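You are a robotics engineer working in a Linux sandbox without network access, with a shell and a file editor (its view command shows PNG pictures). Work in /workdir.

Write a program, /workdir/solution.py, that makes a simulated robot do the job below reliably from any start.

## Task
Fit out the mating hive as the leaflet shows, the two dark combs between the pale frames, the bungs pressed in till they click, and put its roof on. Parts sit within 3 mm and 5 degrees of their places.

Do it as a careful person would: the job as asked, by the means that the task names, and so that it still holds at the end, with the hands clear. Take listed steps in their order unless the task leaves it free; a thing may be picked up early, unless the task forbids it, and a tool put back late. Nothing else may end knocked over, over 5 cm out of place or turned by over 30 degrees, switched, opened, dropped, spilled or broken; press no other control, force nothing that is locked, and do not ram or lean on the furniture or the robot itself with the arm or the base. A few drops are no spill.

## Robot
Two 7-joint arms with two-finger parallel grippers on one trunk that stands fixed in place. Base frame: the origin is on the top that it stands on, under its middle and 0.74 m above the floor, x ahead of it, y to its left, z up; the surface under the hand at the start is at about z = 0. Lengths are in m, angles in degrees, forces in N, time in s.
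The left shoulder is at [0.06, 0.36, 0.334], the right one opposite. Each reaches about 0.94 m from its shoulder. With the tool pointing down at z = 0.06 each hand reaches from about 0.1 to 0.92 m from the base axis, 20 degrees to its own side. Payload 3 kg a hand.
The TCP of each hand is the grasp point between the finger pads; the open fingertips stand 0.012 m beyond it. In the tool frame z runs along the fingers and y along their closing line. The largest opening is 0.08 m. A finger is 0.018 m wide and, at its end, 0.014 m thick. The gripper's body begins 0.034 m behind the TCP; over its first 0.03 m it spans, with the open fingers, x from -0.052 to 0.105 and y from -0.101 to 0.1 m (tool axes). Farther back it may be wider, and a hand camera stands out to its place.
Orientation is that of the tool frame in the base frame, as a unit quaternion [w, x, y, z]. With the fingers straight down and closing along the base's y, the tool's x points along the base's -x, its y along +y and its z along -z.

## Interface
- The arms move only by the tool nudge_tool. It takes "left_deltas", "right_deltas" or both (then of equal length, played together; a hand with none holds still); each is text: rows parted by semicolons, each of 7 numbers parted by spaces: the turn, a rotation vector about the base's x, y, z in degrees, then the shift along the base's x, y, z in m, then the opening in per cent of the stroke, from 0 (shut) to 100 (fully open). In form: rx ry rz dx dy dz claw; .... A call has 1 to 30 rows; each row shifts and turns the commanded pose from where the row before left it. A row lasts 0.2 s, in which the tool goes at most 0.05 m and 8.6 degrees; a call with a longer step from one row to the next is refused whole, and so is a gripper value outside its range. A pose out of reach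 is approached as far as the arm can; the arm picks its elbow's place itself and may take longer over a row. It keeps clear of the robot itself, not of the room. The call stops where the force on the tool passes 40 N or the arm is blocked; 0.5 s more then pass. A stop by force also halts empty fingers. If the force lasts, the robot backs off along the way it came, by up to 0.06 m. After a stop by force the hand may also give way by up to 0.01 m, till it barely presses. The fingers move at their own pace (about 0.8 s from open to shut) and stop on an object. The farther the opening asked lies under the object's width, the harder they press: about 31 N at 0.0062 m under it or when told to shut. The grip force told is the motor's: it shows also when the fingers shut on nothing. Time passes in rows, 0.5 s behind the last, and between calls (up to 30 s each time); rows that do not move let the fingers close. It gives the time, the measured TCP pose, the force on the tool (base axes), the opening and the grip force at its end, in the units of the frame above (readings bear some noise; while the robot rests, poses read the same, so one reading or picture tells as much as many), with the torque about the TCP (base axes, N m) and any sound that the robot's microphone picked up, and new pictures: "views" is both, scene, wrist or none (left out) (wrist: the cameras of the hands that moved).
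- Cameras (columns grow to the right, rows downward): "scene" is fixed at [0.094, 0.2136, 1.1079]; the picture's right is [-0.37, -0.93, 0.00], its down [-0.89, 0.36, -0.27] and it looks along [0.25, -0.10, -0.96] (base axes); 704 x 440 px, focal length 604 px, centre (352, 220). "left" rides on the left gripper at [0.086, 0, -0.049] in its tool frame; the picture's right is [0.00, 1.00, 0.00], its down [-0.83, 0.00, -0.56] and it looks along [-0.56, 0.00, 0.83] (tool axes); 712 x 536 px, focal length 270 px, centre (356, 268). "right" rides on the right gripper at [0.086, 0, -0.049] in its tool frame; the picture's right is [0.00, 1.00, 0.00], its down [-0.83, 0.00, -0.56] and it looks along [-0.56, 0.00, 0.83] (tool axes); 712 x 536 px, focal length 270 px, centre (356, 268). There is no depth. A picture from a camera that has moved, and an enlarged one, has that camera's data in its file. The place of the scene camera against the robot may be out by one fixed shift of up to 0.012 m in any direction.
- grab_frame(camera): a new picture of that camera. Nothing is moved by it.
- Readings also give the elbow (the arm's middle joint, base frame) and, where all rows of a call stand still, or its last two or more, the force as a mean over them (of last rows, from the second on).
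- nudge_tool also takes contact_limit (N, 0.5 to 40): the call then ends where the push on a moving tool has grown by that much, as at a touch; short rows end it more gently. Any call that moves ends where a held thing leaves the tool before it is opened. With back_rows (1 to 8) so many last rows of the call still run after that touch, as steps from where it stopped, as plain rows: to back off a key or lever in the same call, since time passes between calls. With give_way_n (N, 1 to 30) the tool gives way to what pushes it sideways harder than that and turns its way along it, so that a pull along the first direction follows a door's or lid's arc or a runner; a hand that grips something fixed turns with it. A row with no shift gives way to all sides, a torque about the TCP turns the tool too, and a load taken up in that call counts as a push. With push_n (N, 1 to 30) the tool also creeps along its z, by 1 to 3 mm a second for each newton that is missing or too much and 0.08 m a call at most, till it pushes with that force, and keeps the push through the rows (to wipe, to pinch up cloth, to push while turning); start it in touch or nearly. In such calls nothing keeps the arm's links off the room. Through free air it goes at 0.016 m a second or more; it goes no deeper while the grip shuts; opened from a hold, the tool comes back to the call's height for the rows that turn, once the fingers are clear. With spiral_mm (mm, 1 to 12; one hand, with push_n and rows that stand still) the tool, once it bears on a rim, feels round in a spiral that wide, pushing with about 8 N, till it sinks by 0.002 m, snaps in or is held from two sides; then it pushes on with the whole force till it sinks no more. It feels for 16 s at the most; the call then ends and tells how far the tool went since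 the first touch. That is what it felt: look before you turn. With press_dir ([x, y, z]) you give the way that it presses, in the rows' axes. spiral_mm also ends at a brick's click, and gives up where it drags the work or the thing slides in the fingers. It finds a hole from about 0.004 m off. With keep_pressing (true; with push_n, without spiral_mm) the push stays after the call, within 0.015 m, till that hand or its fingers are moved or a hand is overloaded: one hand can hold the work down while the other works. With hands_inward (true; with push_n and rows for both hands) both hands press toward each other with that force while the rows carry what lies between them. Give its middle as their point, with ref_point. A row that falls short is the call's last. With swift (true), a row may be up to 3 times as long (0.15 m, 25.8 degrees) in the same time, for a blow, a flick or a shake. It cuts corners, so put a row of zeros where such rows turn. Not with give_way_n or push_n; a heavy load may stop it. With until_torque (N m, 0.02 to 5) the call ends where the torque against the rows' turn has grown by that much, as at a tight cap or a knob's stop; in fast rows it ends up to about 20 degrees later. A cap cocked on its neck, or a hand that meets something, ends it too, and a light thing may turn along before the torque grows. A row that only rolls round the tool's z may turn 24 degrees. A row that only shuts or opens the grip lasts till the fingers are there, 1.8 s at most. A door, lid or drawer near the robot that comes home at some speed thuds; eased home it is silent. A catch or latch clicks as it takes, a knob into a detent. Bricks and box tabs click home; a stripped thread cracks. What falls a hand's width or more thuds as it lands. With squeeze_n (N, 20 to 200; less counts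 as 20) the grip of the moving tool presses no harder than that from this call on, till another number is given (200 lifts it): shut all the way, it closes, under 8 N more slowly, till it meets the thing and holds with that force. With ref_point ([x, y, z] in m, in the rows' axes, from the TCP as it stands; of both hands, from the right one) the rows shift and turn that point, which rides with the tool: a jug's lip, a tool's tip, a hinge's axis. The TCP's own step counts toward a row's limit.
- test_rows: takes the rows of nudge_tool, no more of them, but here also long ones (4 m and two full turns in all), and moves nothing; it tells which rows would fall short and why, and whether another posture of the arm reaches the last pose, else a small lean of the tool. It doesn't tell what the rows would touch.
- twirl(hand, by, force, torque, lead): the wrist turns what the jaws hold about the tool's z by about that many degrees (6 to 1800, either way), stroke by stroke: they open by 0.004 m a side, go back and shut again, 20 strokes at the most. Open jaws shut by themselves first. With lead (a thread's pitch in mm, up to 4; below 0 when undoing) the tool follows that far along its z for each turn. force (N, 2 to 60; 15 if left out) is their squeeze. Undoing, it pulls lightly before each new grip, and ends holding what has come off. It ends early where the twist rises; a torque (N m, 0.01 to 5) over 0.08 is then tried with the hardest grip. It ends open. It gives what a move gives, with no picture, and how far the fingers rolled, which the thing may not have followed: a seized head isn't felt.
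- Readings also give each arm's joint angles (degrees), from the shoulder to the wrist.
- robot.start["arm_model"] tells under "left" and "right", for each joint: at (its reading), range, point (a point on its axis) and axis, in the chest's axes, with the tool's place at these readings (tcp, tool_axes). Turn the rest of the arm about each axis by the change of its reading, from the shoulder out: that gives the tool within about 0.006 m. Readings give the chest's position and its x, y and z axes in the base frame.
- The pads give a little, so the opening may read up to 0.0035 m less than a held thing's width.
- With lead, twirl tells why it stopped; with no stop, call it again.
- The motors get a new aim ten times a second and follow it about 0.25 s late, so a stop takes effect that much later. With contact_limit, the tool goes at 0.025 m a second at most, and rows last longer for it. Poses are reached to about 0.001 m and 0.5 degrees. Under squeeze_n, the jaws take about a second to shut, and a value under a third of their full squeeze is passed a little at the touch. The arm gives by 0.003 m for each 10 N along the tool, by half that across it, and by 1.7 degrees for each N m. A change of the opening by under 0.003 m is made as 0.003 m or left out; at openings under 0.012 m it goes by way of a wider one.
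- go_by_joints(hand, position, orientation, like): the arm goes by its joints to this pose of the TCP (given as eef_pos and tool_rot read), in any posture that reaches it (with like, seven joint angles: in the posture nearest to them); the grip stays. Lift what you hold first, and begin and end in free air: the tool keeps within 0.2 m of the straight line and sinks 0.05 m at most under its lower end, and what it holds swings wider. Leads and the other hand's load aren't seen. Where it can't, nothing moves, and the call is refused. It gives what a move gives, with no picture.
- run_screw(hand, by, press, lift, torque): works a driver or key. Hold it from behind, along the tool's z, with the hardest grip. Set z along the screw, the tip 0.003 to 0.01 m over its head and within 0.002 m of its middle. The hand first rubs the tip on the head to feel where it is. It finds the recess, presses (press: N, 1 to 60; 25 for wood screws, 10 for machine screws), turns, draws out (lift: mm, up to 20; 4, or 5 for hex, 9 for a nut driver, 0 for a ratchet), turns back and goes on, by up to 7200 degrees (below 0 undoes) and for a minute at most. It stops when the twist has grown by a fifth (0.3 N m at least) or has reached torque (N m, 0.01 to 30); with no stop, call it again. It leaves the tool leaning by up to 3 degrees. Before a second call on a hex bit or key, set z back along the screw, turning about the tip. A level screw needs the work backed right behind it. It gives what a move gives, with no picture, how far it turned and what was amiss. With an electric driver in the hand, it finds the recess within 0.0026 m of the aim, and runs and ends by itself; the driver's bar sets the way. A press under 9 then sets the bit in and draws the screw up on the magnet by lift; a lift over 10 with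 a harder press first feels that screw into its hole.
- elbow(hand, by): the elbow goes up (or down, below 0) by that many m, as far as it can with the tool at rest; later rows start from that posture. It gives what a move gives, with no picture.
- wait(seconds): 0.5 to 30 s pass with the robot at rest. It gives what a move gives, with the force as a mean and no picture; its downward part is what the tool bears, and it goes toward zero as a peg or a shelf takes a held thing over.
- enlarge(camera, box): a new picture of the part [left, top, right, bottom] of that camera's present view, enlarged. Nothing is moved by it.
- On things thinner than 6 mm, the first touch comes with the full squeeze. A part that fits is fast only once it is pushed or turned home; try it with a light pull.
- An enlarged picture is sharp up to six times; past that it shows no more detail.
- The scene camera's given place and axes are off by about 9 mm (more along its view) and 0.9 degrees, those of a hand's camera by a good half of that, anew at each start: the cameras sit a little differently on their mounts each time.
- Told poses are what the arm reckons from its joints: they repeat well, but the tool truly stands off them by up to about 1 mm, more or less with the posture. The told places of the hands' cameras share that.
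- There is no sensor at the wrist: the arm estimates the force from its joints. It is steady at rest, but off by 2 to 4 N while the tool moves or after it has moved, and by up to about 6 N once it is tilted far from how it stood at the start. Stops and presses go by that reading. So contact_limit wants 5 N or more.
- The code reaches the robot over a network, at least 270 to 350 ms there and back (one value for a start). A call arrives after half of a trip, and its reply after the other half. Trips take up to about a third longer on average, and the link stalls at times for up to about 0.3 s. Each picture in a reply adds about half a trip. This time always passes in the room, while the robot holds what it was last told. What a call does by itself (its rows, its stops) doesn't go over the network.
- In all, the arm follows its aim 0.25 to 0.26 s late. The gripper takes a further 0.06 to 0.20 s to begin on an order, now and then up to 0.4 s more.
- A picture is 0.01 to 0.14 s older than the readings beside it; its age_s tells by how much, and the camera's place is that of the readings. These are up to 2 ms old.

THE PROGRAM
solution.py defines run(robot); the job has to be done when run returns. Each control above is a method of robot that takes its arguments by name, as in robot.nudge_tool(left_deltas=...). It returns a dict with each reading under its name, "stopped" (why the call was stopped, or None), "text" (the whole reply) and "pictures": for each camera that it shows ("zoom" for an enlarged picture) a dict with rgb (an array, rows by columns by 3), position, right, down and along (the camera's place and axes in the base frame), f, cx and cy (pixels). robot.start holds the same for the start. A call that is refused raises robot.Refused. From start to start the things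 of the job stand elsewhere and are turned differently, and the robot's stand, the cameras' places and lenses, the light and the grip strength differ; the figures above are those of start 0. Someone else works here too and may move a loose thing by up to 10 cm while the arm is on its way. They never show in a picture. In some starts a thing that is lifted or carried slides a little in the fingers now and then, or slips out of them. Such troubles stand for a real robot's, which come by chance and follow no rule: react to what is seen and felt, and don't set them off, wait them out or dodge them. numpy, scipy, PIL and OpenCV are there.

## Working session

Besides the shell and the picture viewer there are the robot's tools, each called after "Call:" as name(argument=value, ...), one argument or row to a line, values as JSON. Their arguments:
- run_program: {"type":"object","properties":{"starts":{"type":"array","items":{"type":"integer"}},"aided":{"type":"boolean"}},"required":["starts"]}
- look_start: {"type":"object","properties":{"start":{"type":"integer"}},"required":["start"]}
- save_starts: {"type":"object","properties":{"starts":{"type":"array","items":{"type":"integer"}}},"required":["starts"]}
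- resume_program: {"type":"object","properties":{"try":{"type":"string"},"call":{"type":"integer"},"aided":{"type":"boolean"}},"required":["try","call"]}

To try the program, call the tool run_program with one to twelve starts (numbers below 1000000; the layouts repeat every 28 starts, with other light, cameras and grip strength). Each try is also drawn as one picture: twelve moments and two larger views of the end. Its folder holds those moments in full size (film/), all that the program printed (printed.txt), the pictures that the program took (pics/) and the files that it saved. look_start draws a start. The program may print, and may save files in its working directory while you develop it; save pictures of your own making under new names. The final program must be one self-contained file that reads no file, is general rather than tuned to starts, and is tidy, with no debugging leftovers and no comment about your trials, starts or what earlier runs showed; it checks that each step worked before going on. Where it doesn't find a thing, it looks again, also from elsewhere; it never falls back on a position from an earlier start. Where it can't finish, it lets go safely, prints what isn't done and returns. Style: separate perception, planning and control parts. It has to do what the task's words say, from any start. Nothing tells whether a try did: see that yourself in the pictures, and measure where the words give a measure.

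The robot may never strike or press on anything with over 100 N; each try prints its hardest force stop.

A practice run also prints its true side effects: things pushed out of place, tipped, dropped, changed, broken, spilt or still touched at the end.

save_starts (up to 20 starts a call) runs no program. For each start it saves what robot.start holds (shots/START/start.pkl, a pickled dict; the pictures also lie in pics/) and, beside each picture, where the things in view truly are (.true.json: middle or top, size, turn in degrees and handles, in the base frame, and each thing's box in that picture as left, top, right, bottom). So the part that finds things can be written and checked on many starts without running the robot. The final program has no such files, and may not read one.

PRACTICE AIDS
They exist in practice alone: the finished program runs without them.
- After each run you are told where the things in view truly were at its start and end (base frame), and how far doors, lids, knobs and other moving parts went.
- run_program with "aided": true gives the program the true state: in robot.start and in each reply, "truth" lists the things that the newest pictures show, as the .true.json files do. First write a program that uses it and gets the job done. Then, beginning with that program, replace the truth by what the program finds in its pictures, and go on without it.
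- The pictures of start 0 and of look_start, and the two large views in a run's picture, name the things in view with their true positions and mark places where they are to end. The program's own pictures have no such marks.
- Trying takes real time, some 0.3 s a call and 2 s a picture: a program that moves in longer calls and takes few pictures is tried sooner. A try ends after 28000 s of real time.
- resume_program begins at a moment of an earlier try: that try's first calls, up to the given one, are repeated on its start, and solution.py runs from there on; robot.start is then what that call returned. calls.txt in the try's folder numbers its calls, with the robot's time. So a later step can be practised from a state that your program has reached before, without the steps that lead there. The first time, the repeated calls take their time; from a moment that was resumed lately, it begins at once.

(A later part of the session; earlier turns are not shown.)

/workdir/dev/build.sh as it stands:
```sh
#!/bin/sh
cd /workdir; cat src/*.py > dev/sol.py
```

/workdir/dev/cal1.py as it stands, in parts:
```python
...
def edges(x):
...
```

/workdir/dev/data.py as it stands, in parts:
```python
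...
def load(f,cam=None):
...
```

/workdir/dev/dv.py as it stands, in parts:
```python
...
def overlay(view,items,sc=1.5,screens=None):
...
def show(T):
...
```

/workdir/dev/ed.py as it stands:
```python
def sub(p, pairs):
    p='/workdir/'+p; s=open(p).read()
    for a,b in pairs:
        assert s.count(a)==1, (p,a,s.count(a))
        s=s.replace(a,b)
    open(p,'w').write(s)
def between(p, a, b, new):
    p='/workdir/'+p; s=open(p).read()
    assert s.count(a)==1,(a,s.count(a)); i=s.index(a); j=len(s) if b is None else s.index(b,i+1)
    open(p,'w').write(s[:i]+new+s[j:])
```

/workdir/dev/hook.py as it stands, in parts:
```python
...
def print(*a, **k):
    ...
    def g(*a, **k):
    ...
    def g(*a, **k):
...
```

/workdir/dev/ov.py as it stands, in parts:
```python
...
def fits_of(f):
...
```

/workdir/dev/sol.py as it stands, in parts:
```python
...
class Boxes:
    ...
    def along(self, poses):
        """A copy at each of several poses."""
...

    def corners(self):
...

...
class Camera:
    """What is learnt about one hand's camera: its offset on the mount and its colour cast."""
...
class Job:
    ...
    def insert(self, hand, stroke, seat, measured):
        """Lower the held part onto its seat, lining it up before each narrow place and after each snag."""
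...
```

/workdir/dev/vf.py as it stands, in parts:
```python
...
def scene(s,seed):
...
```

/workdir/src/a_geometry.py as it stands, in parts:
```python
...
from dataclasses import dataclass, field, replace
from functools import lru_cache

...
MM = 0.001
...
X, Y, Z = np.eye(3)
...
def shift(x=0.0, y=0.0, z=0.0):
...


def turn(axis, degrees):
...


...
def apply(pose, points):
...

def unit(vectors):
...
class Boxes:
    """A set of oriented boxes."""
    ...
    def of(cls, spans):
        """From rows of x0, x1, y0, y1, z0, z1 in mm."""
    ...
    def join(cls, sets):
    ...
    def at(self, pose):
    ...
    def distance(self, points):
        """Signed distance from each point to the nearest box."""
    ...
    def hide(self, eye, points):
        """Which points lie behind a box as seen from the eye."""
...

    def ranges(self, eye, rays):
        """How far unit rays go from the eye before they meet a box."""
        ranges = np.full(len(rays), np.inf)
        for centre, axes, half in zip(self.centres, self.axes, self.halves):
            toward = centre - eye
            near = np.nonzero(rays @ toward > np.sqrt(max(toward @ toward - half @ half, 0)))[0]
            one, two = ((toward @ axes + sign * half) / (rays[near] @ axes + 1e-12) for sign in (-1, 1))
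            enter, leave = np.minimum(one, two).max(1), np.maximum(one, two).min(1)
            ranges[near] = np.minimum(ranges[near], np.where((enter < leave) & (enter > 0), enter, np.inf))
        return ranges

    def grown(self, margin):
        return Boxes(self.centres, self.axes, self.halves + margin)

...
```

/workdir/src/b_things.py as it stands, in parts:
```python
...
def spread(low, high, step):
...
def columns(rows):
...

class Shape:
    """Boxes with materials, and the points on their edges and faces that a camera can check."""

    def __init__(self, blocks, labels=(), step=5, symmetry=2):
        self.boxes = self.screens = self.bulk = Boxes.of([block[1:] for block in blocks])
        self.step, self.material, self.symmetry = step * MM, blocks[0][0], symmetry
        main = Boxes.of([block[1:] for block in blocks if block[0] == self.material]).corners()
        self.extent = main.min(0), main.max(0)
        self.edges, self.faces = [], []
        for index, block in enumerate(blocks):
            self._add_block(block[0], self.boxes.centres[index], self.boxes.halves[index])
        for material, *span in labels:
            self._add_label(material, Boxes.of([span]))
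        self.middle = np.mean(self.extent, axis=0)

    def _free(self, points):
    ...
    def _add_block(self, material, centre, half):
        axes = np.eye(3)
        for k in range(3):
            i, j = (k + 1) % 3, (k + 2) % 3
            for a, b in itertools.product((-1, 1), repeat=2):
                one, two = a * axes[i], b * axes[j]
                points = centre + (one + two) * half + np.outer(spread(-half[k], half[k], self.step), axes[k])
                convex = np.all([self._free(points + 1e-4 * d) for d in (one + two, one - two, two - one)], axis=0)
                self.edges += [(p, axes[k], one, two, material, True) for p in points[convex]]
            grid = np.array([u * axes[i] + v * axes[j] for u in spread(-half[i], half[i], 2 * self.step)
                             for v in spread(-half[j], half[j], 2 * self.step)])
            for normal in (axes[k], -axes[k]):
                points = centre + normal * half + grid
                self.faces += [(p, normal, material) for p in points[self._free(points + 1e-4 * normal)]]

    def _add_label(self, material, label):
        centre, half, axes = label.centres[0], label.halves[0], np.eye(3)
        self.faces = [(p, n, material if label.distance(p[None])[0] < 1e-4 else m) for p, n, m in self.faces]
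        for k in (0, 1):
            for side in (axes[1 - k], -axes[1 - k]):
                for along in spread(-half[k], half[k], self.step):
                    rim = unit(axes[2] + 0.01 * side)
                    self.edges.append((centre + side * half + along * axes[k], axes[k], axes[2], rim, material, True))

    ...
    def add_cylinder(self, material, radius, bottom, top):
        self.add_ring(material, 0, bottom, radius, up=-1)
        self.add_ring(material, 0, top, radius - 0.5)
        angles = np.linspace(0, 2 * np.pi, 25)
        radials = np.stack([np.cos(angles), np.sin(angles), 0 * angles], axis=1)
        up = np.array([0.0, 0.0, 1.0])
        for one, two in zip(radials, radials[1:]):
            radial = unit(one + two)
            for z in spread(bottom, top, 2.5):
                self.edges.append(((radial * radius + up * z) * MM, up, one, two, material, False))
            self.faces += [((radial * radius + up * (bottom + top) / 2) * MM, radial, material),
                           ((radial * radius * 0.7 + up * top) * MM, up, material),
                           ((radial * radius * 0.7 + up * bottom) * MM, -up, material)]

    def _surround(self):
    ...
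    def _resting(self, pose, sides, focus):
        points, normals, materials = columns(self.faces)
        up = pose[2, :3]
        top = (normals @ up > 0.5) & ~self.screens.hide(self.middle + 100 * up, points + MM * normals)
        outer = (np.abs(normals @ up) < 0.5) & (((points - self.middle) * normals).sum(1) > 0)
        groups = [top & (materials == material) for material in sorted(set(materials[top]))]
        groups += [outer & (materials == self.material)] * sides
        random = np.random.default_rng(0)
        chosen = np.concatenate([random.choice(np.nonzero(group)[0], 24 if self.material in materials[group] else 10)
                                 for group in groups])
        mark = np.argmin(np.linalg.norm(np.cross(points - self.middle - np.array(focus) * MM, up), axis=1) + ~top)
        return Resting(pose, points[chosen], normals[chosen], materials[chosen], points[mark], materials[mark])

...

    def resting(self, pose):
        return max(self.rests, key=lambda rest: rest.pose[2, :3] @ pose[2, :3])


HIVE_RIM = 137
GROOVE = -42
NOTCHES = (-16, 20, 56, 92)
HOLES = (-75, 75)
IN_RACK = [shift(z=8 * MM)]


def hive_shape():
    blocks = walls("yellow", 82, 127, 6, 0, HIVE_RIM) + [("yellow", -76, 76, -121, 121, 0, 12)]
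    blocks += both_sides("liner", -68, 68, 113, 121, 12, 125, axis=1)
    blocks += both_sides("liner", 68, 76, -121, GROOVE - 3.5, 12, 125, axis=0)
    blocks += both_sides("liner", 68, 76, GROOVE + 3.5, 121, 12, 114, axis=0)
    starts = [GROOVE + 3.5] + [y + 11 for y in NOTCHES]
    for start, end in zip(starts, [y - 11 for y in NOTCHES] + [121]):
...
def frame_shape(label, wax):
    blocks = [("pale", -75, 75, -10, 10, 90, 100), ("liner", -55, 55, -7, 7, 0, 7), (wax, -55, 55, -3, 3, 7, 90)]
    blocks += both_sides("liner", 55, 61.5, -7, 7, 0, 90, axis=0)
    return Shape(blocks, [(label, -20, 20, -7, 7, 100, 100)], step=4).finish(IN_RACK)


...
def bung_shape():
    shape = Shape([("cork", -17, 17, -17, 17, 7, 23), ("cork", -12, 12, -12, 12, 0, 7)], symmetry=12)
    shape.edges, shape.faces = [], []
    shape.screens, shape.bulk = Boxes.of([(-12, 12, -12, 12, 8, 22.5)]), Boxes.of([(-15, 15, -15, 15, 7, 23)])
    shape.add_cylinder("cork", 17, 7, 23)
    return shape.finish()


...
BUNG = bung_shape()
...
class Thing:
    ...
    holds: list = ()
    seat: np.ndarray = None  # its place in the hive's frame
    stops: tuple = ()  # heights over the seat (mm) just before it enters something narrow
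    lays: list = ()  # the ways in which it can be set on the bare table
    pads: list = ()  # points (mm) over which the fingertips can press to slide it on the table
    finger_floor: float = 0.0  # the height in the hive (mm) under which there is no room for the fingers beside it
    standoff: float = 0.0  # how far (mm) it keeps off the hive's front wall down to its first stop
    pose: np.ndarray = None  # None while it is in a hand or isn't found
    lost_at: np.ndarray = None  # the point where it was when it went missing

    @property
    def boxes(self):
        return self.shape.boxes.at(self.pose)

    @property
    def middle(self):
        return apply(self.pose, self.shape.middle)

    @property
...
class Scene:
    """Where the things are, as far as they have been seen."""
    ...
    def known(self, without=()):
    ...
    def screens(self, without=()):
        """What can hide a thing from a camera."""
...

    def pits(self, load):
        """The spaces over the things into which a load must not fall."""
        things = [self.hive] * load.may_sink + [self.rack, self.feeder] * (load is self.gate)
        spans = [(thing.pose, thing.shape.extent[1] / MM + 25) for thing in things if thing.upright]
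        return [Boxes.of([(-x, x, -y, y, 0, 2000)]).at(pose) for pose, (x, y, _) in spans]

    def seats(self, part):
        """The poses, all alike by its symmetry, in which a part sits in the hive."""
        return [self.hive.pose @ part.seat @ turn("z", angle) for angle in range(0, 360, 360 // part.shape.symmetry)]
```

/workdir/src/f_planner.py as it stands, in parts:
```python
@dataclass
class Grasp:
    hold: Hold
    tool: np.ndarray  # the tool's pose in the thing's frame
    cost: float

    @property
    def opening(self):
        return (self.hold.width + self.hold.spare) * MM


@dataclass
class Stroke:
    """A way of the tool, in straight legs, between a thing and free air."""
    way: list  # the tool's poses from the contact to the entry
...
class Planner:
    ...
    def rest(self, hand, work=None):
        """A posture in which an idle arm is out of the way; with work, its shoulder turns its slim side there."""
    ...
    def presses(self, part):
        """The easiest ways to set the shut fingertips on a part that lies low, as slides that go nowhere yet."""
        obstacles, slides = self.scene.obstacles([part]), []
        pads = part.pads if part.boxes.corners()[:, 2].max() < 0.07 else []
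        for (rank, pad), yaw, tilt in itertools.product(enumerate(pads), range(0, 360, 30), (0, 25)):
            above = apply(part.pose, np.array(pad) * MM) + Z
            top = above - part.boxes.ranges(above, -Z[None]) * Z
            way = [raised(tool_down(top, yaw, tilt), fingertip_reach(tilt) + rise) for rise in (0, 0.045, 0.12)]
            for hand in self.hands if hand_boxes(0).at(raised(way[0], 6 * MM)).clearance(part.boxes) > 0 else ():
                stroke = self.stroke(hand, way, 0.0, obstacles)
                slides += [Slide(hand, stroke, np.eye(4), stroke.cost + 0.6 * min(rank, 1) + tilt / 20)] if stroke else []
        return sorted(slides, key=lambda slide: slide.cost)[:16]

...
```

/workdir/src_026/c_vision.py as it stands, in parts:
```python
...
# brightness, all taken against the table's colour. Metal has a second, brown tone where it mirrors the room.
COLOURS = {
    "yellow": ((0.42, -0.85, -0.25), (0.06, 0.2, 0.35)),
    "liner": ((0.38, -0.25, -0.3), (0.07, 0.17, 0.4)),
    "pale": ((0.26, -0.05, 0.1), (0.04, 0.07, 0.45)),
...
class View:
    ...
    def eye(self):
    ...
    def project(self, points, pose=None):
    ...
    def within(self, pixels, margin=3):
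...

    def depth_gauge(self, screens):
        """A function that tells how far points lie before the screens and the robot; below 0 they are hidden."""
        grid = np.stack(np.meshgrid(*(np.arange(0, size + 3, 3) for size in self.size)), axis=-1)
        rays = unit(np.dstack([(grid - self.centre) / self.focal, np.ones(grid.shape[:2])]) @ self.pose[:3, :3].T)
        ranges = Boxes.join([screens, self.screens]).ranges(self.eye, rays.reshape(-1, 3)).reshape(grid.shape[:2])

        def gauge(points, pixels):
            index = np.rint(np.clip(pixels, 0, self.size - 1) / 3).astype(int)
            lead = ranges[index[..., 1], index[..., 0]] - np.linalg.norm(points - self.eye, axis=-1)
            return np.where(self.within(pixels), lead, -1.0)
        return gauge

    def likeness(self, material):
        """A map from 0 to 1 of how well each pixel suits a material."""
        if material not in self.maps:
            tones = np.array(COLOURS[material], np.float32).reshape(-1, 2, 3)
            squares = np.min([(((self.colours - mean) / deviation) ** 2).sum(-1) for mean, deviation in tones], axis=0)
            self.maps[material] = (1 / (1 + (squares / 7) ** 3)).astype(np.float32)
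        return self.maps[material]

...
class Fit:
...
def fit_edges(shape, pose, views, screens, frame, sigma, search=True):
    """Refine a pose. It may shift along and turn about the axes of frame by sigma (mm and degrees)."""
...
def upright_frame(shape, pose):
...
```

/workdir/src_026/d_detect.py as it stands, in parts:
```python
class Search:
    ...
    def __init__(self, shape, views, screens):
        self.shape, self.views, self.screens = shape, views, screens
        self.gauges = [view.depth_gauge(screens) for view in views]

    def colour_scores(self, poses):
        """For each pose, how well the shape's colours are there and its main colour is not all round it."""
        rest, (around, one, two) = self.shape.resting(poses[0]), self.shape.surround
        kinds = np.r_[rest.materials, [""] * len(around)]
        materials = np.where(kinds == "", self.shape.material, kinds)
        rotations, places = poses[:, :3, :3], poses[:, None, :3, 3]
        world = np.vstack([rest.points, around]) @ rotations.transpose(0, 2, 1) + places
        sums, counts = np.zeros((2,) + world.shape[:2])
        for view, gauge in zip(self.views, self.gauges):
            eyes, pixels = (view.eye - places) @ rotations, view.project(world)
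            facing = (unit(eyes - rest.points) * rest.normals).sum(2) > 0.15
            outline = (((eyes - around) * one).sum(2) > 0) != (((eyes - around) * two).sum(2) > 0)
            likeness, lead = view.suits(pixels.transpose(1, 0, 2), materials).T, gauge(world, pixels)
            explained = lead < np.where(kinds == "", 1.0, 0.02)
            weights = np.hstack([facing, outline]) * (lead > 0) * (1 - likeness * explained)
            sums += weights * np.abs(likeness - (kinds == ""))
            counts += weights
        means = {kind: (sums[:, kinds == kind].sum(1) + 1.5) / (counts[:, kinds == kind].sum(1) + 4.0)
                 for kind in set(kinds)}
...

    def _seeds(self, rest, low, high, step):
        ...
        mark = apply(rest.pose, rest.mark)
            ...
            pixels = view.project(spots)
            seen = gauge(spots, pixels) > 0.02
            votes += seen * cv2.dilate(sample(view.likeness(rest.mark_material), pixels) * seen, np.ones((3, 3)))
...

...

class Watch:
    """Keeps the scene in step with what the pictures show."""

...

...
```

```bash
cd /workdir; ls runs/026_start121 | head -30; cat dev/plan.py | head -40; python3 - <<'EOF'
import json,glob
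f=sorted(glob.glob('/workdir/shots/0/pics/*.true.json'))[0]
d=json.load(open(f)); print(type(d)); print(json.dumps(d)[:1500])
EOF
```

```text
calls.txt
film
film.png
log.txt
pics
printed.txt
solution.py
state00.pkl
v002.pkl
v004.pkl
v007.pkl
v009.pkl
v011.pkl
v013.pkl
v016.pkl
v018.pkl
v020.pkl
v022.pkl
v026.fits
v026.pkl
v028.fits
v028.pkl
v034.fits
v034.pkl
v041.fits
v041.pkl
v045.fits
v045.pkl
v047.fits
v047.pkl
import sys; sys.path.insert(0,'/workdir/dev')
from dv import *
START=pickle.load(open('/workdir/shots/0/start.pkl','rb'))
def truth_of(s):
    T={}
    for c in ['scene','left','right']:
        for t in json.load(open(f'/workdir/shots/{s%28}/pics/000_{c}.true.json'))['things']: T[(t['name'],tuple(t['centre']))]=t
    return list(T.values())
def true_pose(t):
    n,c,yaw=t['name'],np.array(t['centre']),t['yaw']
    if n=='mating hive': return shift(c[0],c[1],0)@turn('z',yaw+90)@shift(.0175,0,0)
    if n=='entrance gate': return shift(*c)@turn('z',yaw+90)@turn('y',-t['tilt'] if t['tilt']<85 else 90)@shift(0.01,0,-.05)
    if n=='leaflet': return shift(c[0],c[1],0)@turn('z',yaw+90)@shift(-.0965,0,0)@turn('y',33)
    return shift(c[0],c[1],t['foot_top_z'][0])@turn('z',yaw+90)
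NAMES={'mating hive':['hive'],'frame rack':['rack'],'leaflet':['leaflet'],'entrance gate':['gate'],'queen excluder':['excluder'],'syrup feeder':['feeder'],'comb frame':['first comb','second comb'],'foundation frame':['first pale frame','second pale frame'],'crown board':['crown board'],'cork bung':['first bung','second bung'],'hive roof':['roof']}
def true_scene(tr):
    sc=Scene(); by={t.name:t for t in sc.things}; used={}
    for t in sorted(tr,key=lambda t:t['centre'][1]):
        k=used.get(t['name'],0); used[t['name']]=k+1
        if k<len(NAMES[t['name']]): by[NAMES[t['name']][k]].pose=true_pose(t)
    if sc.hive.pose is not None: sc.centre=sc.hive.pose[:3,3]
    return sc
class FakeHand:
    def __init__(s,name):
        s.name=name; s.arm=Arm(START['arm_model'][name],np.array(START['chest position'])); s.joints=np.array(START[name+'_joint angles']); s.side=np.sign(s.arm.shoulder[1]); s.width=.08; s.load=None; s.body=hand_boxes(.08); s.mount=inverse(toolpose(START,name))@camera_pose(START['pictures'][name])
def tilt_of(T): return np.degrees(np.arcsin(T[2,0]))
def full_scene(s):
    tr=truth_of(s)
    if s==5: tr.append(dict(name='mating hive',centre=[.258,-0.1,.069],yaw=-90))
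    if s==14: tr.append(dict(name='entrance gate',centre=[.158,.175,.004],yaw=-45,tilt=76))
    if s==19: tr.append(dict(name='crown board',centre=[.2,-.42,.013],yaw=0,foot_top_z=[0,.026]))
    if s==20: tr.append(dict(name='cork bung',centre=[.3,.3,.012],yaw=0,foot_top_z=[0,.023]))
    return true_scene(tr)
def desc(t): return f"{t.hand.name[0]} {t.cost:.1f} t{round(tilt_of(t.pick.contact))}"+(f" m{t.meeting.arrive.cost+t.meeting.leave.cost:.1f}" if t.meeting else '')
import signal
class Slow(Exception): pass
def _alarm(*a): raise Slow()
def play(sc,limit=40,verbose=4):
    hands=[FakeHand(h) for h in HANDS]; P=Planner(sc,hands); out=[]; signal.signal(signal.SIGALRM,_alarm)
    for p in sc.parts:
<class 'dict'>
{"time_s": 0.0, "things": [{"name": "foundation frame", "centre": [0.495, 0.434, 0.058], "size": [0.02, 0.15, 0.1], "yaw": -87.0, "tilt": 0, "foot_top_z": [0.008, 0.108], "box": [273, 114, 319, 251]}, {"name": "comb frame", "centre": [0.5, 0.354, 0.058], "size": [0.02, 0.15, 0.1], "yaw": -87.0, "tilt": 0, "foot_top_z": [0.008, 0.108], "box": [192, 119, 262, 254]}, {"name": "comb frame", "centre": [0.502, 0.314, 0.058], "size": [0.02, 0.15, 0.1], "yaw": -87.0, "tilt": 0, "foot_top_z": [0.008, 0.108], "box": [152, 122, 230, 256]}, {"name": "foundation frame", "centre": [0.497, 0.394, 0.058], "size": [0.02, 0.15, 0.1], "yaw": -87.0, "tilt": 0, "foot_top_z": [0.008, 0.108], "box": [233, 117, 293, 252]}, {"name": "queen excluder", "centre": [0.504, 0.274, 0.064], "size": [0.006, 0.15, 0.112], "yaw": -87.0, "tilt": 0, "foot_top_z": [0.008, 0.12], "box": [110, 117, 202, 262]}, {"name": "entrance gate", "centre": [0.601, 0.079, 0.004], "size": [0.06, 0.024, 0.1], "yaw": 1.0, "tilt": 76, "foot_top_z": [-0.02, 0.028], "box": [51, 217, 143, 259]}, {"name": "syrup feeder", "centre":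 [0.507, 0.04, 0.053], "size": [0.063, 0.133, 0.105], "yaw": 175.0, "tilt": 0, "foot_top_z": [0.0, 0.105], "box": [0, 153, 101, 232]}, {"name": "crown board", "centre": [0.188, -0.143, 0.013], "size": [0.24, 0.15, 0.026], "yaw": 7.0, "tilt": 0, "foot_top_z": [0.0, 0.026]}, {"name": "hive roof", "centre": [0.524, -0.201, 0.032], "size": [0.272, 0.182, 0.064], "yaw": -91.0, "tilt": 0, "foot_top_z": [0.0, 0.064],
```

```bash
cd /workdir/dev; cat > /tmp/e1.py <<'EOF'
from ed import *
between('src/a_geometry.py','    def ranges(self, eye, rays):','    def grown(','''    def cast(self, eye, rays):
        """How far unit rays go from the eye before they meet a box, and that box's index or -1."""
        ranges, indices = np.full(len(rays), np.inf), np.full(len(rays), -1)
        for index, (centre, axes, half) in enumerate(zip(self.centres, self.axes, self.halves)):
            toward = centre - eye
            spare = toward @ toward - half @ half
            near = np.nonzero(rays @ toward > (np.sqrt(spare) if spare > 0 else -np.inf))[0]
            one, two = ((toward @ axes + sign * half) / (rays[near] @ axes + 1e-12) for sign in (-1, 1))
            enter, leave = np.minimum(one, two).max(1), np.maximum(one, two).min(1)
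            first = (enter < leave) & (enter > 0) & (enter < ranges[near])
            ranges[near[first]], indices[near[first]] = enter[first], index
        return ranges, indices

''')
sub('src/a_geometry.py',[('from functools import lru_cache','from functools import cached_property, lru_cache')])
sub('src/f_planner.py',[('part.boxes.ranges(above, -Z[None]) * Z','part.boxes.cast(above, -Z[None])[0] * Z')])
sub('src/b_things.py',[
('''class Shape:
''','''@dataclass
class Skin:
    """Points spread evenly over a shape's faces, and which of them show from each of some directions."""
    points: np.ndarray
    normals: np.ndarray
    materials: np.ndarray
    exposure: np.ndarray

    def exposed(self, directions):
        return self.exposure[tuple(np.rint(3 * directions + 3).astype(int).T)]


class Shape:
'''),
('''        self.edges, self.faces = [], []
        for index''','''        self.paint = Boxes.of([block[1:] for block in [*blocks, *labels]]), [block[0] for block in [*blocks, *labels]]
        self.edges, self.faces = [], []
        for index'''),
('''                self.faces += [(p, normal, material) for p in points[self._free(points + 1e-4 * normal)]]''',
'''                self.faces += [(p, normal, material, 4 * half[i] * half[j] / len(grid))
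                               for p in points[self._free(points + 1e-4 * normal)]]'''),
('''self.faces = [(p, n, material if label.distance(p[None])[0] < 1e-4 else m) for p, n, m in self.faces]''',
'''self.faces = [(p, n, material if label.distance(p[None])[0] < 1e-4 else m, a) for p, n, m, a in self.faces]'''),
('''        up = np.array([0.0, 0.0, 1.0])
        for one, two in zip(radials, radials[1:]):
            radial = unit(one + two)
            for z in spread(bottom, top, 2.5):
                self.edges.append(((radial * radius + up * z) * MM, up, one, two, material, False))
            self.faces += [((radial * radius + up * (bottom + top) / 2) * MM, radial, material),
                           ((radial * radius * 0.7 + up * top) * MM, up, material),
                           ((radial * radius * 0.7 + up * bottom) * MM, -up, material)]
''','''        for one, two in zip(radials, radials[1:]):
            radial, arc = unit(one + two), radius * angles[1]
            for z in spread(bottom, top, 2.5):
                self.edges.append(((radial * radius + Z * z) * MM, Z, one, two, material, False))
                self.faces.append(((radial * radius + Z * z) * MM, radial, material, 2.5 * arc * MM ** 2))
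            self.faces += [((radial * radius * share + Z * z) * MM, normal, material, radius * arc / 4 * MM ** 2)
                           for share in (0.5, 0.87) for z, normal in ((top, Z), (bottom, -Z))]
'''),
('''        points, normals, materials = columns(self.faces)
        up =''','''        points, normals, materials, _ = columns(self.faces)
        up ='''),
('''    def resting(self, pose):
        return max(self.rests, key=lambda rest: rest.pose[2, :3] @ pose[2, :3])
''','''    def resting(self, pose):
        return max(self.rests, key=lambda rest: rest.pose[2, :3] @ pose[2, :3])

    def is_at_rest(self, pose):
        """Whether a pose is one of those in which it lies at the start."""
        difference = self.resting(pose).pose[2] - pose[2]
        return np.linalg.norm(difference[:3]) < 0.04 and abs(difference[3]) < 3 * MM

    @cached_property
    def skin(self):
        *faces, areas = columns(self.faces)
        chosen = np.searchsorted(np.cumsum(areas), spread(0, areas.sum(), areas.sum() / 240))
        points, normals, materials = (column[chosen] for column in faces)
        exposure = [~self.screens.hide(self.middle + 0.35 * unit(np.array(direction)), points + MM * normals)
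                    for direction in itertools.product(range(-3, 4), repeat=3)]
        return Skin(points, normals, materials, np.reshape(exposure, (7, 7, 7, -1)))
'''),
('[(label, -20, 20, -7, 7, 100, 100)]','[(label, -20, 20, -7, 7, 100, 100.1)]'),
('''    shape.add_cylinder("cork", 17, 7, 23)
''','''    shape.add_cylinder("cork", 17, 7, 23)
    shape.add_cylinder("cork", 12, 0, 7)
'''),
('''    lost_at: np.ndarray = None  # the point where it was when it went missing
''','''    lost_at: np.ndarray = None  # the point where it was when it went missing
    clicked: bool = False
'''),
('''    def pits(self, load):''','''    def paint(self, without=()):
        """The boxes of the table and of the things whose colours are known, and their materials."""
        things = self.known([*without, self.leaflet])
        table = Boxes.of([(-70, self.centre[0] / MM + 500, -690, 690, -100, 0)]).at(shift(y=self.centre[1]))
        return (Boxes.join([table] + [thing.shape.paint[0].at(thing.pose) for thing in things]),
                ["table"] + [material for thing in things for material in thing.shape.paint[1]])

    def pits(self, load):'''),
('''    def seats(self, part):
        """The poses, all alike by its symmetry, in which a part sits in the hive."""
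        return [self.hive.pose @ part.seat @ turn("z", angle) for angle in range(0, 360, 360 // part.shape.symmetry)]
''','''    def seats(self, part, hive=None):
        """The poses, all alike by its symmetry, in which a part sits in the hive."""
        seat = (self.hive.pose if hive is None else hive) @ part.seat
        return [seat @ turn("z", angle) for angle in range(0, 360, 360 // part.shape.symmetry)]
'''),
])
between('src/c_vision.py','    def depth_gauge(self, screens):','    def likeness(','''    def cast(self, screens):
        """Maps, of every third pixel, of the range to the screens or the robot and of the box that is met."""
        grid = np.stack(np.meshgrid(*(np.arange(0, size, 3) for size in self.size)), axis=-1)
        rays = unit(np.dstack([(grid - self.centre) / self.focal, np.ones(grid.shape[:2])]) @ self.pose[:3, :3].T)
        maps = Boxes.join([screens, self.screens]).cast(self.eye, rays.reshape(-1, 3))
        return [values.reshape(grid.shape[:2]) for values in maps]

    def cells(self, pixels):
        """The indices of pixels in such maps."""
        index = np.rint(np.clip(pixels, 0, self.size - 3) / 3).astype(int)
        return index[..., 1], index[..., 0]

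    def lead(self, points, pixels, ranges):
        """How far points lie before what a map of ranges shows; below 0 they are hidden."""
        lead = ranges[self.cells(pixels)] - np.linalg.norm(points - self.eye, axis=-1)
        return np.where(self.within(pixels), lead, -1.0)

''')
sub('src/c_vision.py',[('COLOURS = {\n','COLOURS = {\n    "table": ((0.0, 0.0, -0.15), (0.03, 0.035, 0.4)),\n')])
sub('src/d_detect.py',[
('self.gauges = [view.depth_gauge(screens) for view in views]','self.ranges = [view.cast(screens)[0] for view in views]'),
('''        for view, gauge in zip(self.views, self.gauges):
            eyes''','''        for view, ranges in zip(self.views, self.ranges):
            eyes'''),
('gauge(world, pixels)','view.lead(world, pixels, ranges)'),
('''        for view, gauge in zip(self.views, self.gauges):
            pixels''','''        for view, ranges in zip(self.views, self.ranges):
            pixels'''),
('gauge(spots, pixels)','view.lead(spots, pixels, ranges)'),
('''class Watch:
''','''class FreeSearch:
    """Looks for a shape that may lie in any way, where its colours show and the known things don't explain them."""

    FLIPS = Rotation.create_group("O").as_matrix()

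    def __init__(self, thing, views, scene):
        self.shape, self.views, self.screens = thing.shape, views, scene.screens([thing])
        self.random = np.random.default_rng(0)
        self.size = np.linalg.norm(np.ptp(self.shape.extent, axis=0))
        materials, self.kinds = np.unique(self.shape.skin.materials, return_inverse=True)
        (boxes, paints), self.ranges, self.gains = scene.paint([thing]), [], []
        for view in views:
            ranges, met = view.cast(Boxes.join([boxes, scene.leaflet.boxes]) if scene.leaflet.pose is not None else boxes)
            likeness = {name: cv2.blur(view.likeness(name), (3, 3))[::3, ::3] for name in {*materials, *paints}}
            explained = np.where((met < 0) | (met >= len(paints)), 1.0, 0.3)
            for name in set(paints):
                painted = np.isin(met, np.nonzero(np.array(paints) == name)).astype(np.uint8)
                explained = np.maximum(explained, cv2.dilate(painted, np.ones((3, 3))) * likeness[name])
            self.ranges.append(ranges)
            self.gains.append(np.dstack([likeness[name] - explained for name in materials]))

    def scores(self, poses):
        """For each pose, the share of the views that its colours newly explain, less the share that they contradict."""
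        skin, rotations, places = self.shape.skin, poses[:, :3, :3], poses[:, None, :3, 3]
        world = skin.points @ rotations.transpose(0, 2, 1) + places
        total = -0.3 * len(self.views) * np.clip(-world[..., 2] / 0.01, 0, 1).sum(1)
        for view, ranges, gains in zip(self.views, self.ranges, self.gains):
            eyes, pixels = ((view.eye - places) @ rotations)[:, 0] - self.shape.middle, view.project(world)
            weights = np.maximum(eyes @ skin.normals.T, 0) * skin.exposed(unit(eyes))
            weights *= (view.lead(world, pixels, ranges) > -3 * MM) * 0.12 / (eyes ** 2).sum(1, keepdims=True) ** 1.5
            total += (weights * gains[(*view.cells(pixels), self.kinds)]).sum(1)
        return total / len(skin.points) / len(self.views)

    def _placed(self, rotations, points, pivots):
        """The poses that put pivots of the shape at points."""
        poses = np.tile(np.eye(4), (len(rotations), 1, 1))
        poses[:, :3, :3], poses[:, :3, 3] = rotations, points - (rotations @ pivots[..., None])[..., 0]
        return poses

    def _seeds(self, low, high, count=5000):
        """Poses of any turn through the points at which most views show something new in the shape's colours."""
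        spots = np.stack(np.meshgrid(*(np.arange(a, b, 0.009) for a, b in zip((*low, 0.005), (*high, 0.2)))), axis=-1)
        spots, votes, voters = spots.reshape(-1, 3), 0.0, 1.0
        for view, ranges, gains in zip(self.views, self.ranges, self.gains):
            pixels = view.project(spots)
            seen = view.lead(spots, pixels, ranges) > 0
            votes, voters = votes + seen * gains.max(2)[view.cells(pixels)], voters + seen
        spots = spots[np.argsort(-votes / voters)[:int(10 + 0.3 * (self.size / 0.009) ** 2)]]
        pivots = (self.random.choice(self.shape.skin.points, count) + self.shape.middle) / 2
        rotations = Rotation.from_quat(self.random.standard_normal((count, 4))).as_matrix()
        return self._placed(rotations, self.random.choice(spots, count), pivots)

    def _best_of(self, poses, count):
        scores = np.concatenate([self.scores(poses[i:i + 1000]) for i in range(0, len(poses), 1000)])
        return poses[np.argsort(-scores)[:count]]

    def _climb(self, poses, widths, brood=24):
        """Each pose moved on by random steps, of so many degrees and as far at its ends, that raise its score."""
        for width in np.radians(widths):
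            steps = width * self.random.standard_normal((2, len(poses), brood, 3)) * (np.arange(brood) > 0)[:, None]
            turns, shifts = (steps * self.random.uniform(0.2, 1, (2, len(poses), brood, 1))).reshape(2, -1, 3)
            parents = np.repeat(poses, brood, axis=0)
            middles = parents[:, :3] @ np.r_[self.shape.middle, 1] + shifts * (0.25 * self.size + 0.005)
            young = self._placed(Rotation.from_rotvec(turns).as_matrix() @ parents[:, :3, :3], middles, self.shape.middle)
            poses = young[self.scores(young).reshape(-1, brood).argmax(1) + brood * np.arange(len(poses))]
        return poses

    def settle(self, pose, sigma):
        fit = fit_edges(self.shape, pose, self.views, self.screens, upright_frame(self.shape, pose), sigma)
        fit.colour = self.scores(fit.pose[None])[0]
        return fit

    def best(self, low, high, hints, sigma):
        """The best fit of the shape over a rectangle of the table, or at one of some likely poses."""
        poses = self._climb(self._best_of(self._seeds(low, high), 50), (30, 25, 20, 15))
        poses = self._climb(self._best_of(poses, 12), (20, 15, 10, 7, 5))
        flipped = [self._placed(pose[:3, :3] @ self.FLIPS, apply(pose, self.shape.middle), self.shape.middle)
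                   for pose in self._best_of(poses, 2)]
        poses = self._climb(self._best_of(np.vstack([poses, *flipped]), 24), (15, 10, 7, 5, 4, 3, 2))
        poses = np.vstack([self._best_of(poses, 12), self._best_of(np.array(hints), 2)])
        scores = self.scores(poses)
        fits = [self.settle(pose, sigma) for pose in poses[scores > 0.6 * scores.max()]]
        return max(fits, key=lambda fit: (fit.support - 0.4) * fit.count * max(fit.colour, 0), default=Fit(np.eye(4)))


class Watch:
'''),
])
EOF
PYTHONPATH=. python3 /tmp/e1.py; sh build.sh; for r in 026_start121 026_start124 026_start126 026_start134 021_start92 021_start98 021_start88 021_start111; do echo == $r; sh lg.sh ../runs/$r/log.txt | grep -B1 -A2 "slipped" | cut -c1-150 | head -4; awk '/slipped/,0' ../runs/$r/log.txt | grep grab_frame | cut -d' ' -f1 | head -9 | tr '\n' ' '; echo; done
```

```text
== 026_start121
#81 nudge l n=1 p=[354.1 -164.2 259.3] F=[1. 0. -0.2] w=40.0 
PRINT gate: the gate slipped out of the left hand
#82 go_by l n=1 p=[379.7 359.8 414.2] F=[0.6 0.1 -1.] w=40.0 
#83 go_by r n=1 p=[383.9 -86.7 359.8] F=[-0.3 0.3 -1.5] w=80.0 
#84 #86 #89 #92 #95 #97 #100 #103 #106 
== 026_start124
#114 nudge l n=1 p=[381. -168.4 273.4] F=[0. -0.7 0.] w=26.0 
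PRINT first comb: the first comb slipped out of the left hand
#115 go_by l n=1 p=[379.6 360. 414.5] F=[-0.7 -1.4 0.6] w=26.0 
#116 go_by r n=1 p=[516.1 -44.1 361.2] F=[2.8 -0.2 1.] w=80.1 
#117 #119 #122 #125 #128 #131 #133 #135 #137 
== 026_start126
#61 nudge l n=1 p=[294.1 -32.2 309.8] F=[-2.4 2.4 -2.4] w=40.0 
PRINT gate: the gate slipped out of the left hand
#62 go_by l n=1 p=[420.8 201.2 359.6] F=[0.6 0.9 -1.] w=40.0 
 best GATE sup=0.87 col=0.49 n=95 [652.2 146.7 1.9] [0.04 -75.91 -175.64] 0.4s
#63 #65 #67 
== 026_start134
#181 nudge l n=1 p=[313.1 -236.7 265.6] F=[0. -0.5 -1.] w=19.9 
PRINT excluder: the excluder slipped out of the left hand
#182 go_by l n=1 p=[379.4 360.5 414.3] F=[-0.3 0.2 -0.5] w=19.9 
#183 go_by r n=1 p=[471.4 -46.1 361.3] F=[1. 0.1 2.6] w=79.8 
#184 #186 #189 #192 #195 #198 #200 #202 #204 
== 021_start92
#133 nudge r n=1 p=[216. 317.8 223.6] F=[-0.7 0.2 -1.8] w=79.4 
PRINT feeder: the feeder slipped out of the right hand
#134 go_by r n=1 p=[467.2 -31.6 335.] F=[-2.1 -3.1 -1.1] w=79.4 
#135 go_by r n=1 p=[379.5 -360.2 414.3] F=[-1.4 -3.1 0.2] w=79.4 
#137 #139 #141 
== 021_start98
#108 nudge r n=1 p=[449.5 41.4 269.4] F=[-1.5 0.9 -1.1] w=78.7 
PRINT feeder: the feeder slipped out of the right hand
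#109 go_by r n=1 p=[379.8 -501.5 413.9] F=[-2.2 0.8 -2.3] w=78.7 
#110 go_by l n=1 p=[363. 203.9 456.5] F=[3. 0.5 -0.4] w=80.0 
#111 #114 #117 #120 #123 #126 #128 #131 #134 
== 021_start88
#252 nudge r n=1 p=[240.8 -388. 163.] F=[3.1 -2.1 -3.] w=38.1 
PRINT crown board: the crown board slipped out of the right hand
#253 go_by r n=1 p=[380.3 -548.5 414.2] F=[0.6 -0.2 -1.4] w=38.1 
#254 go_by l n=1 p=[420.1 156.1 456.2] F=[-1.5 -1.3 -0.1] w=79.9 
#255 #259 #262 #264 #270 #273 #280 #283 #285 
== 021_start111
#66 nudge l n=1 p=[600.7 369.4 271.1] F=[0.3 -1. -2.6] w=40.2 
PRINT gate: the gate slipped out of the left hand
#67 go_by l n=1 p=[380.3 359.2 414.3] F=[1.1 0.7 0.8] w=40.2 
#68 go_by r n=1 p=[460.5 -56.8 361.] F=[2.5 -0.3 1.] w=80.0 
#69 #73 #75 #84 #89 #91 #98 #101 #103 
```

```bash
cd /workdir/dev; cat > /tmp/e1.py <<'EOF'
from ed import *
sub('src/b_things.py',[
('''    shape.screens, shape.bulk = Boxes.of([(-12, 12, -12, 12, 8, 22.5)]), Boxes.of([(-15, 15, -15, 15, 7, 23)])
''','''    slabs = Boxes.of([(-15.2, 15.2, -6.3, 6.3, 7.3, 22.5), (-10.6, 10.6, -4.4, 4.4, 0.3, 7.3)])
    shape.screens = slabs.along([turn("z", angle) for angle in range(0, 180, 45)])
    shape.bulk = Boxes.of([(-15, 15, -15, 15, 7, 23)])
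''')])
EOF
PYTHONPATH=. python3 /tmp/e1.py; sh build.sh; cat dv.py | head -40; cat > /tmp/bt.py <<'EOF'
import sys; sys.path.insert(0,'/workdir/dev')
from ov import *
import glob
np.set_printoptions(precision=1,suppress=True)
n=0; rows=[]
for f in sorted(glob.glob('/workdir/runs/026_start1[13]*/v*.fits')):
    for x in fits_of(f):
        if x[0]=='BUNG':
            v=load(f[:-5]+'.pkl'); g=fit_edges(BUNG,x[1],[v],Boxes(*x[5]),x[3],x[4])
            rows.append((x[4][0],g.support,g.count,np.linalg.norm((g.pose-x[2])[:3,3])*1e3,np.degrees(np.arccos(min(1,g.pose[:3,2]@x[2][:3,2])))))
rows=np.array(rows)
for s in sorted(set(rows[:,0])): r=rows[rows[:,0]==s]; print(s,len(r),'sup',r[:,1].mean().round(2),r[:,1].min().round(2),'n',r[:,2].mean(),'d',r[:,3].mean().round(2),r[:,3].max().round(2),'ang',r[:,4].max().round(2))
EOF
python3 /tmp/bt.py; grep -h "fit BUNG" ../runs/026_start1[13]*/log.txt | awk '{split($4,a,"=");s[$3]+=a[2];n[$3]++}END{for(k in s)print k,s[k]/n[k],n[k]}'
```

```text
import pickle,time,json,glob,os
from sol import *
np.set_printoptions(precision=4,suppress=True,linewidth=200)
def toolpose(r,h):
    q=r[h+'_tool_rot']; T=shift(*r[h+'_eef_pos']); T[:3,:3]=Rotation.from_quat([q[1],q[2],q[3],q[0]]).as_matrix(); return T
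def oldview(f,h,cam):
    d=pickle.load(open(f+'.pkl','rb')); r=d['last']
    return View(d['P'],cam,hand_boxes(r[h+'_grip_width']).at(toolpose(r,h)))
def overlay(view,items,sc=1.5,screens=None):
    im=cv2.resize(view.image.clip(0,255).astype(np.uint8),None,fx=sc,fy=sc,interpolation=cv2.INTER_CUBIC)[...,::-1].copy()
    for shape,pose in items:
        t=trace(view,shape,pose,screens or Boxes.of([]),0.003)
        if t is None: continue
        o,s=t.peaks(np.zeros(len(t.pixels)),1.0)
        for p,oo,ss in zip(t.pixels,o,s):
            u=((p+.5)*sc-.5)*16
            cv2.circle(im,(int(u[0]),int(u[1])),18,(0,255,0) if abs(oo)<1.3 and ss>.2 else (255,0,255),-1,cv2.LINE_AA,4)
    return im
def grid(ims,cols,out,w=None):
    h=max(i.shape[0] for i in ims); ww=max(i.shape[1] for i in ims)
    ims=[np.pad(i,((0,h-i.shape[0]),(0,ww-i.shape[1]),(0,0))) for i in ims]
    while len(ims)%cols: ims.append(ims[0]*0)
    M=np.vstack([np.hstack(ims[i:i+cols]) for i in range(0,len(ims),cols)])
    if w: M=cv2.resize(M,None,fx=w/M.shape[1],fy=w/M.shape[1],interpolation=cv2.INTER_AREA)
    cv2.imwrite(out,M,[cv2.IMWRITE_JPEG_QUALITY,88])
def show(T):
    return f"{(T[:3,3]*1000).round(1)} {Rotation.from_matrix(T[:3,:3]).as_euler('xyz',degrees=True).round(2)}"
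1.5 9 sup 0.92 0.82 n 53.666666666666664 d 0.0 0.0 ang 0.0
2.0 16 sup 0.67 0.4 n 42.1875 d 0.38 1.78 ang 2.65
3.0 16 sup 0.85 0.72 n 56.0625 d 0.01 0.02 ang 0.0
8.0 9 sup 0.71 0.55 n 43.888888888888886 d 2.77 5.63 ang 7.55
s=8 0.845556 9
s=1.5 0.916667 9
s=2 0.73375 16
s=3 0.860625 16
```

```bash
cd /workdir/dev; cat > /tmp/bt.py <<'EOF'
import sys; sys.path.insert(0,'/workdir/dev')
from ov import *
import glob
ims=[]
for f in sorted(glob.glob('/workdir/runs/026_start1[13]*/v*.fits')):
    xs=[x for x in fits_of(f) if x[0]=='BUNG' and x[4][0] in (2,8)]
    if xs and len(ims)<8:
        x=xs[-1]; v=load(f[:-5]+'.pkl'); im=overlay(v,[(BUNG,x[2])],sc=4); c=(v.project(apply(x[2],BUNG.middle))*4).astype(int)
        ims.append(im[c[1]-170:c[1]+170,c[0]-170:c[0]+170])
grid(ims,4,'/tmp/m.jpg')
EOF
python3 /tmp/bt.py
```

```text
(no output)
```

View /tmp/m.jpg

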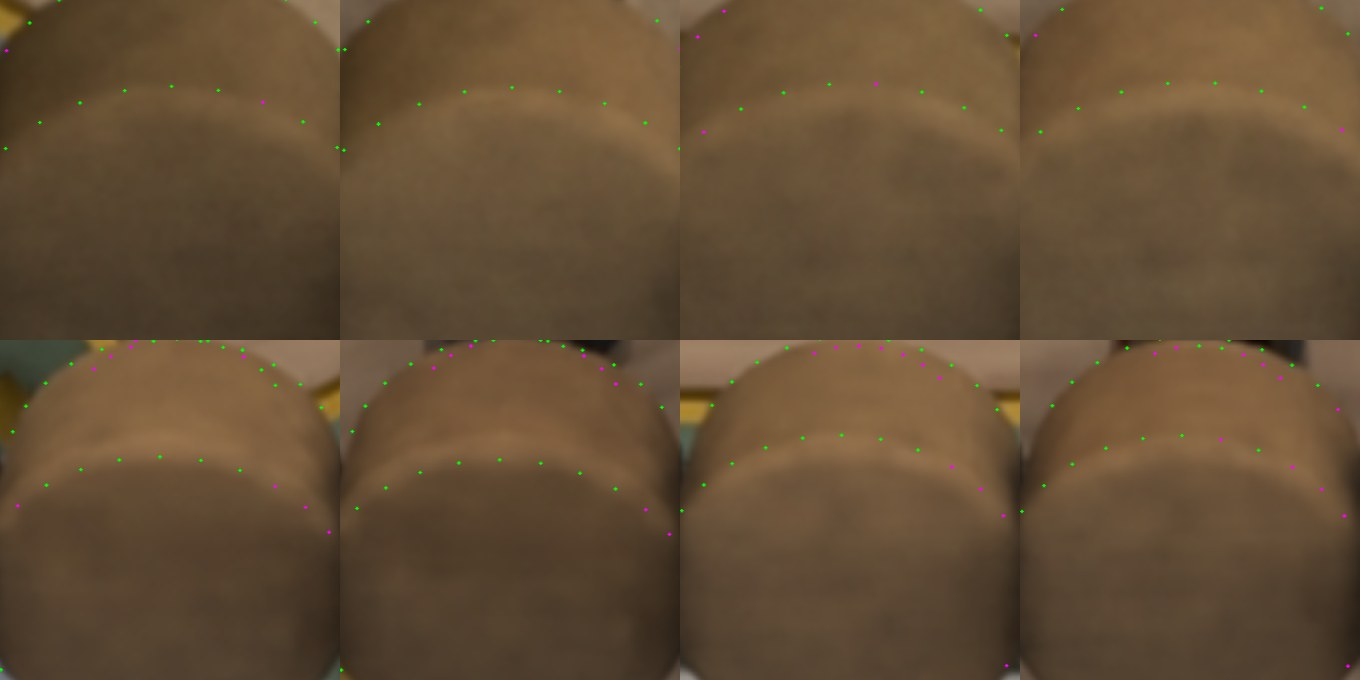

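```bash
cd /workdir/dev; cat > /tmp/e1.py <<'EOF'
from ed import *
sub('src/b_things.py',[
('''(-15.2, 15.2, -6.3, 6.3, 7.3, 22.5), (-10.6, 10.6, -4.4, 4.4, 0.3, 7.3)''','''(-16.6, 16.6, -4.4, 4.4, 7, 22.5), (-11.6, 11.6, -3.1, 3.1, 0, 7)'''),('range(0, 180, 45)])\n    shape.bulk','range(0, 180, 30)])\n    shape.bulk')])
EOF
PYTHONPATH=. python3 /tmp/e1.py; sh build.sh;  cat > /tmp/bt.py <<'EOF'
import sys; sys.path.insert(0,'/workdir/dev')
from ov import *
import glob
np.set_printoptions(precision=1,suppress=True)
n=0; rows=[]
for f in sorted(glob.glob('/workdir/runs/026_start1[13]*/v*.fits')):
    for x in fits_of(f):
        if x[0]=='BUNG':
            v=load(f[:-5]+'.pkl'); g=fit_edges(BUNG,x[1],[v],Boxes(*x[5]),x[3],x[4])
            rows.append((x[4][0],g.support,g.count,np.linalg.norm((g.pose-x[2])[:3,3])*1e3,np.degrees(np.arccos(min(1,g.pose[:3,2]@x[2][:3,2])))))
rows=np.array(rows)
for s in sorted(set(rows[:,0])): r=rows[rows[:,0]==s]; print(s,len(r),'sup',r[:,1].mean().round(2),r[:,1].min().round(2),'n',r[:,2].mean(),'d',r[:,3].mean().round(2),r[:,3].max().round(2),'ang',r[:,4].max().round(2))
EOF
python3 /tmp/bt.py
cat > fs.py <<'EOF'
# FreeSearch on saved views: fs.py RUN 'part' x y n1 n2 ...
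from data import *
def scene_from(v):
    sc=Scene()
    for t in sc.things: t.pose=v.d['poses'][t.name]
    sc.centre=sc.hive.pose[:3,3]*[1,1,0]; return sc
def crop(v,shape,pose,size=330,screens=None):
    px=v.project(apply(pose,shape.boxes.corners())); c=px.mean(0); r=max(np.ptp(px,axis=0).max()*.75,45); s=size/2/r
    im=overlay(v,[(shape,pose)],sc=s,screens=screens); M=np.float32([[1,0,size/2-c[0]*s],[0,1,size/2-c[1]*s]]); return cv2.warpAffine(im,M,(size,size))
def run_case(run,name,xy,ns,k=4):
    cams={}; views=[]
    for n in ns:
        f=f'/workdir/runs/{run}/v{int(n):03d}.pkl'; key=pickle.load(open(f,'rb'))['offset'].tobytes(); views.append(load(f,cams.setdefault(key,Camera())))
    sc=scene_from(views[0]); th=next(t for t in sc.things if t.name==name); th.pose=None
    t0=time.time(); S=FreeSearch(th,views,sc); t1=time.time(); xy=np.array(xy)
    fit=S.best(xy-.22,xy+.22,[sc.hive.pose@p.seat for p in sc.parts],Watch.LOOSE[0])
    print(run,name,f'sup {fit.support:.2f} n {fit.count} col {fit.colour:.3f}',show(fit.pose),f'{t1-t0:.1f}+{time.time()-t1:.1f}s',flush=True)
    near=sorted(views,key=lambda v:np.linalg.norm(v.eye-fit.pose[:3,3]))[:k]
    return [crop(v,th.shape,fit.pose,screens=S.screens) for v in near]
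if __name__=='__main__':
    grid(run_case(sys.argv[1],sys.argv[2],list(map(float,sys.argv[3:5])),sys.argv[5:]),4,'/tmp/m.jpg')
EOF
cat > /tmp/f1.py <<'EOF'
import sys; sys.path.insert(0,'/workdir/dev')
from fs import *
ims=[]
for c in [('026_start124','first comb',(.381,-.168),(117,119,122,125,128)),('026_start134','excluder',(.313,-.237),(184,186,189,192,195)),('021_start98','feeder',(.45,.04),(111,114,117,120,123)),('021_start111','gate',(.6,.37),(69,73,75))]:
    r=run_case(*c); ims+=r+[r[0]*0]*(4-len(r))
grid(ims,4,'/tmp/m.jpg')
EOF
python3 /tmp/f1.py
```

```text
1.5 9 sup 0.92 0.82 n 53.666666666666664 d 0.0 0.0 ang 0.0
2.0 16 sup 0.73 0.41 n 36.125 d 0.28 1.66 ang 2.3
3.0 16 sup 0.86 0.76 n 55.125 d 0.0 0.02 ang 0.0
8.0 9 sup 0.81 0.66 n 36.55555555555556 d 0.91 4.46 ang 6.56
026_start124 first comb sup 0.91 n 897 col 0.013 [ 368.9 -183.1   67.8] [-74.34 -58.13  71.15] 0.9+2.8s
026_start134 excluder sup 0.90 n 446 col 0.061 [ 270.8 -233.3   49.8] [90.03 27.76 -0.14] 0.7+2.4s
021_start98 feeder sup 0.93 n 950 col 0.030 [473.3  25.8  31.3] [-89.83  -0.05 170.24] 0.8+2.9s
021_start111 gate sup 0.93 n 508 col 0.556 [626.8 275.8   3. ] [-178.99   89.8   -84.77] 0.4+1.6s
```

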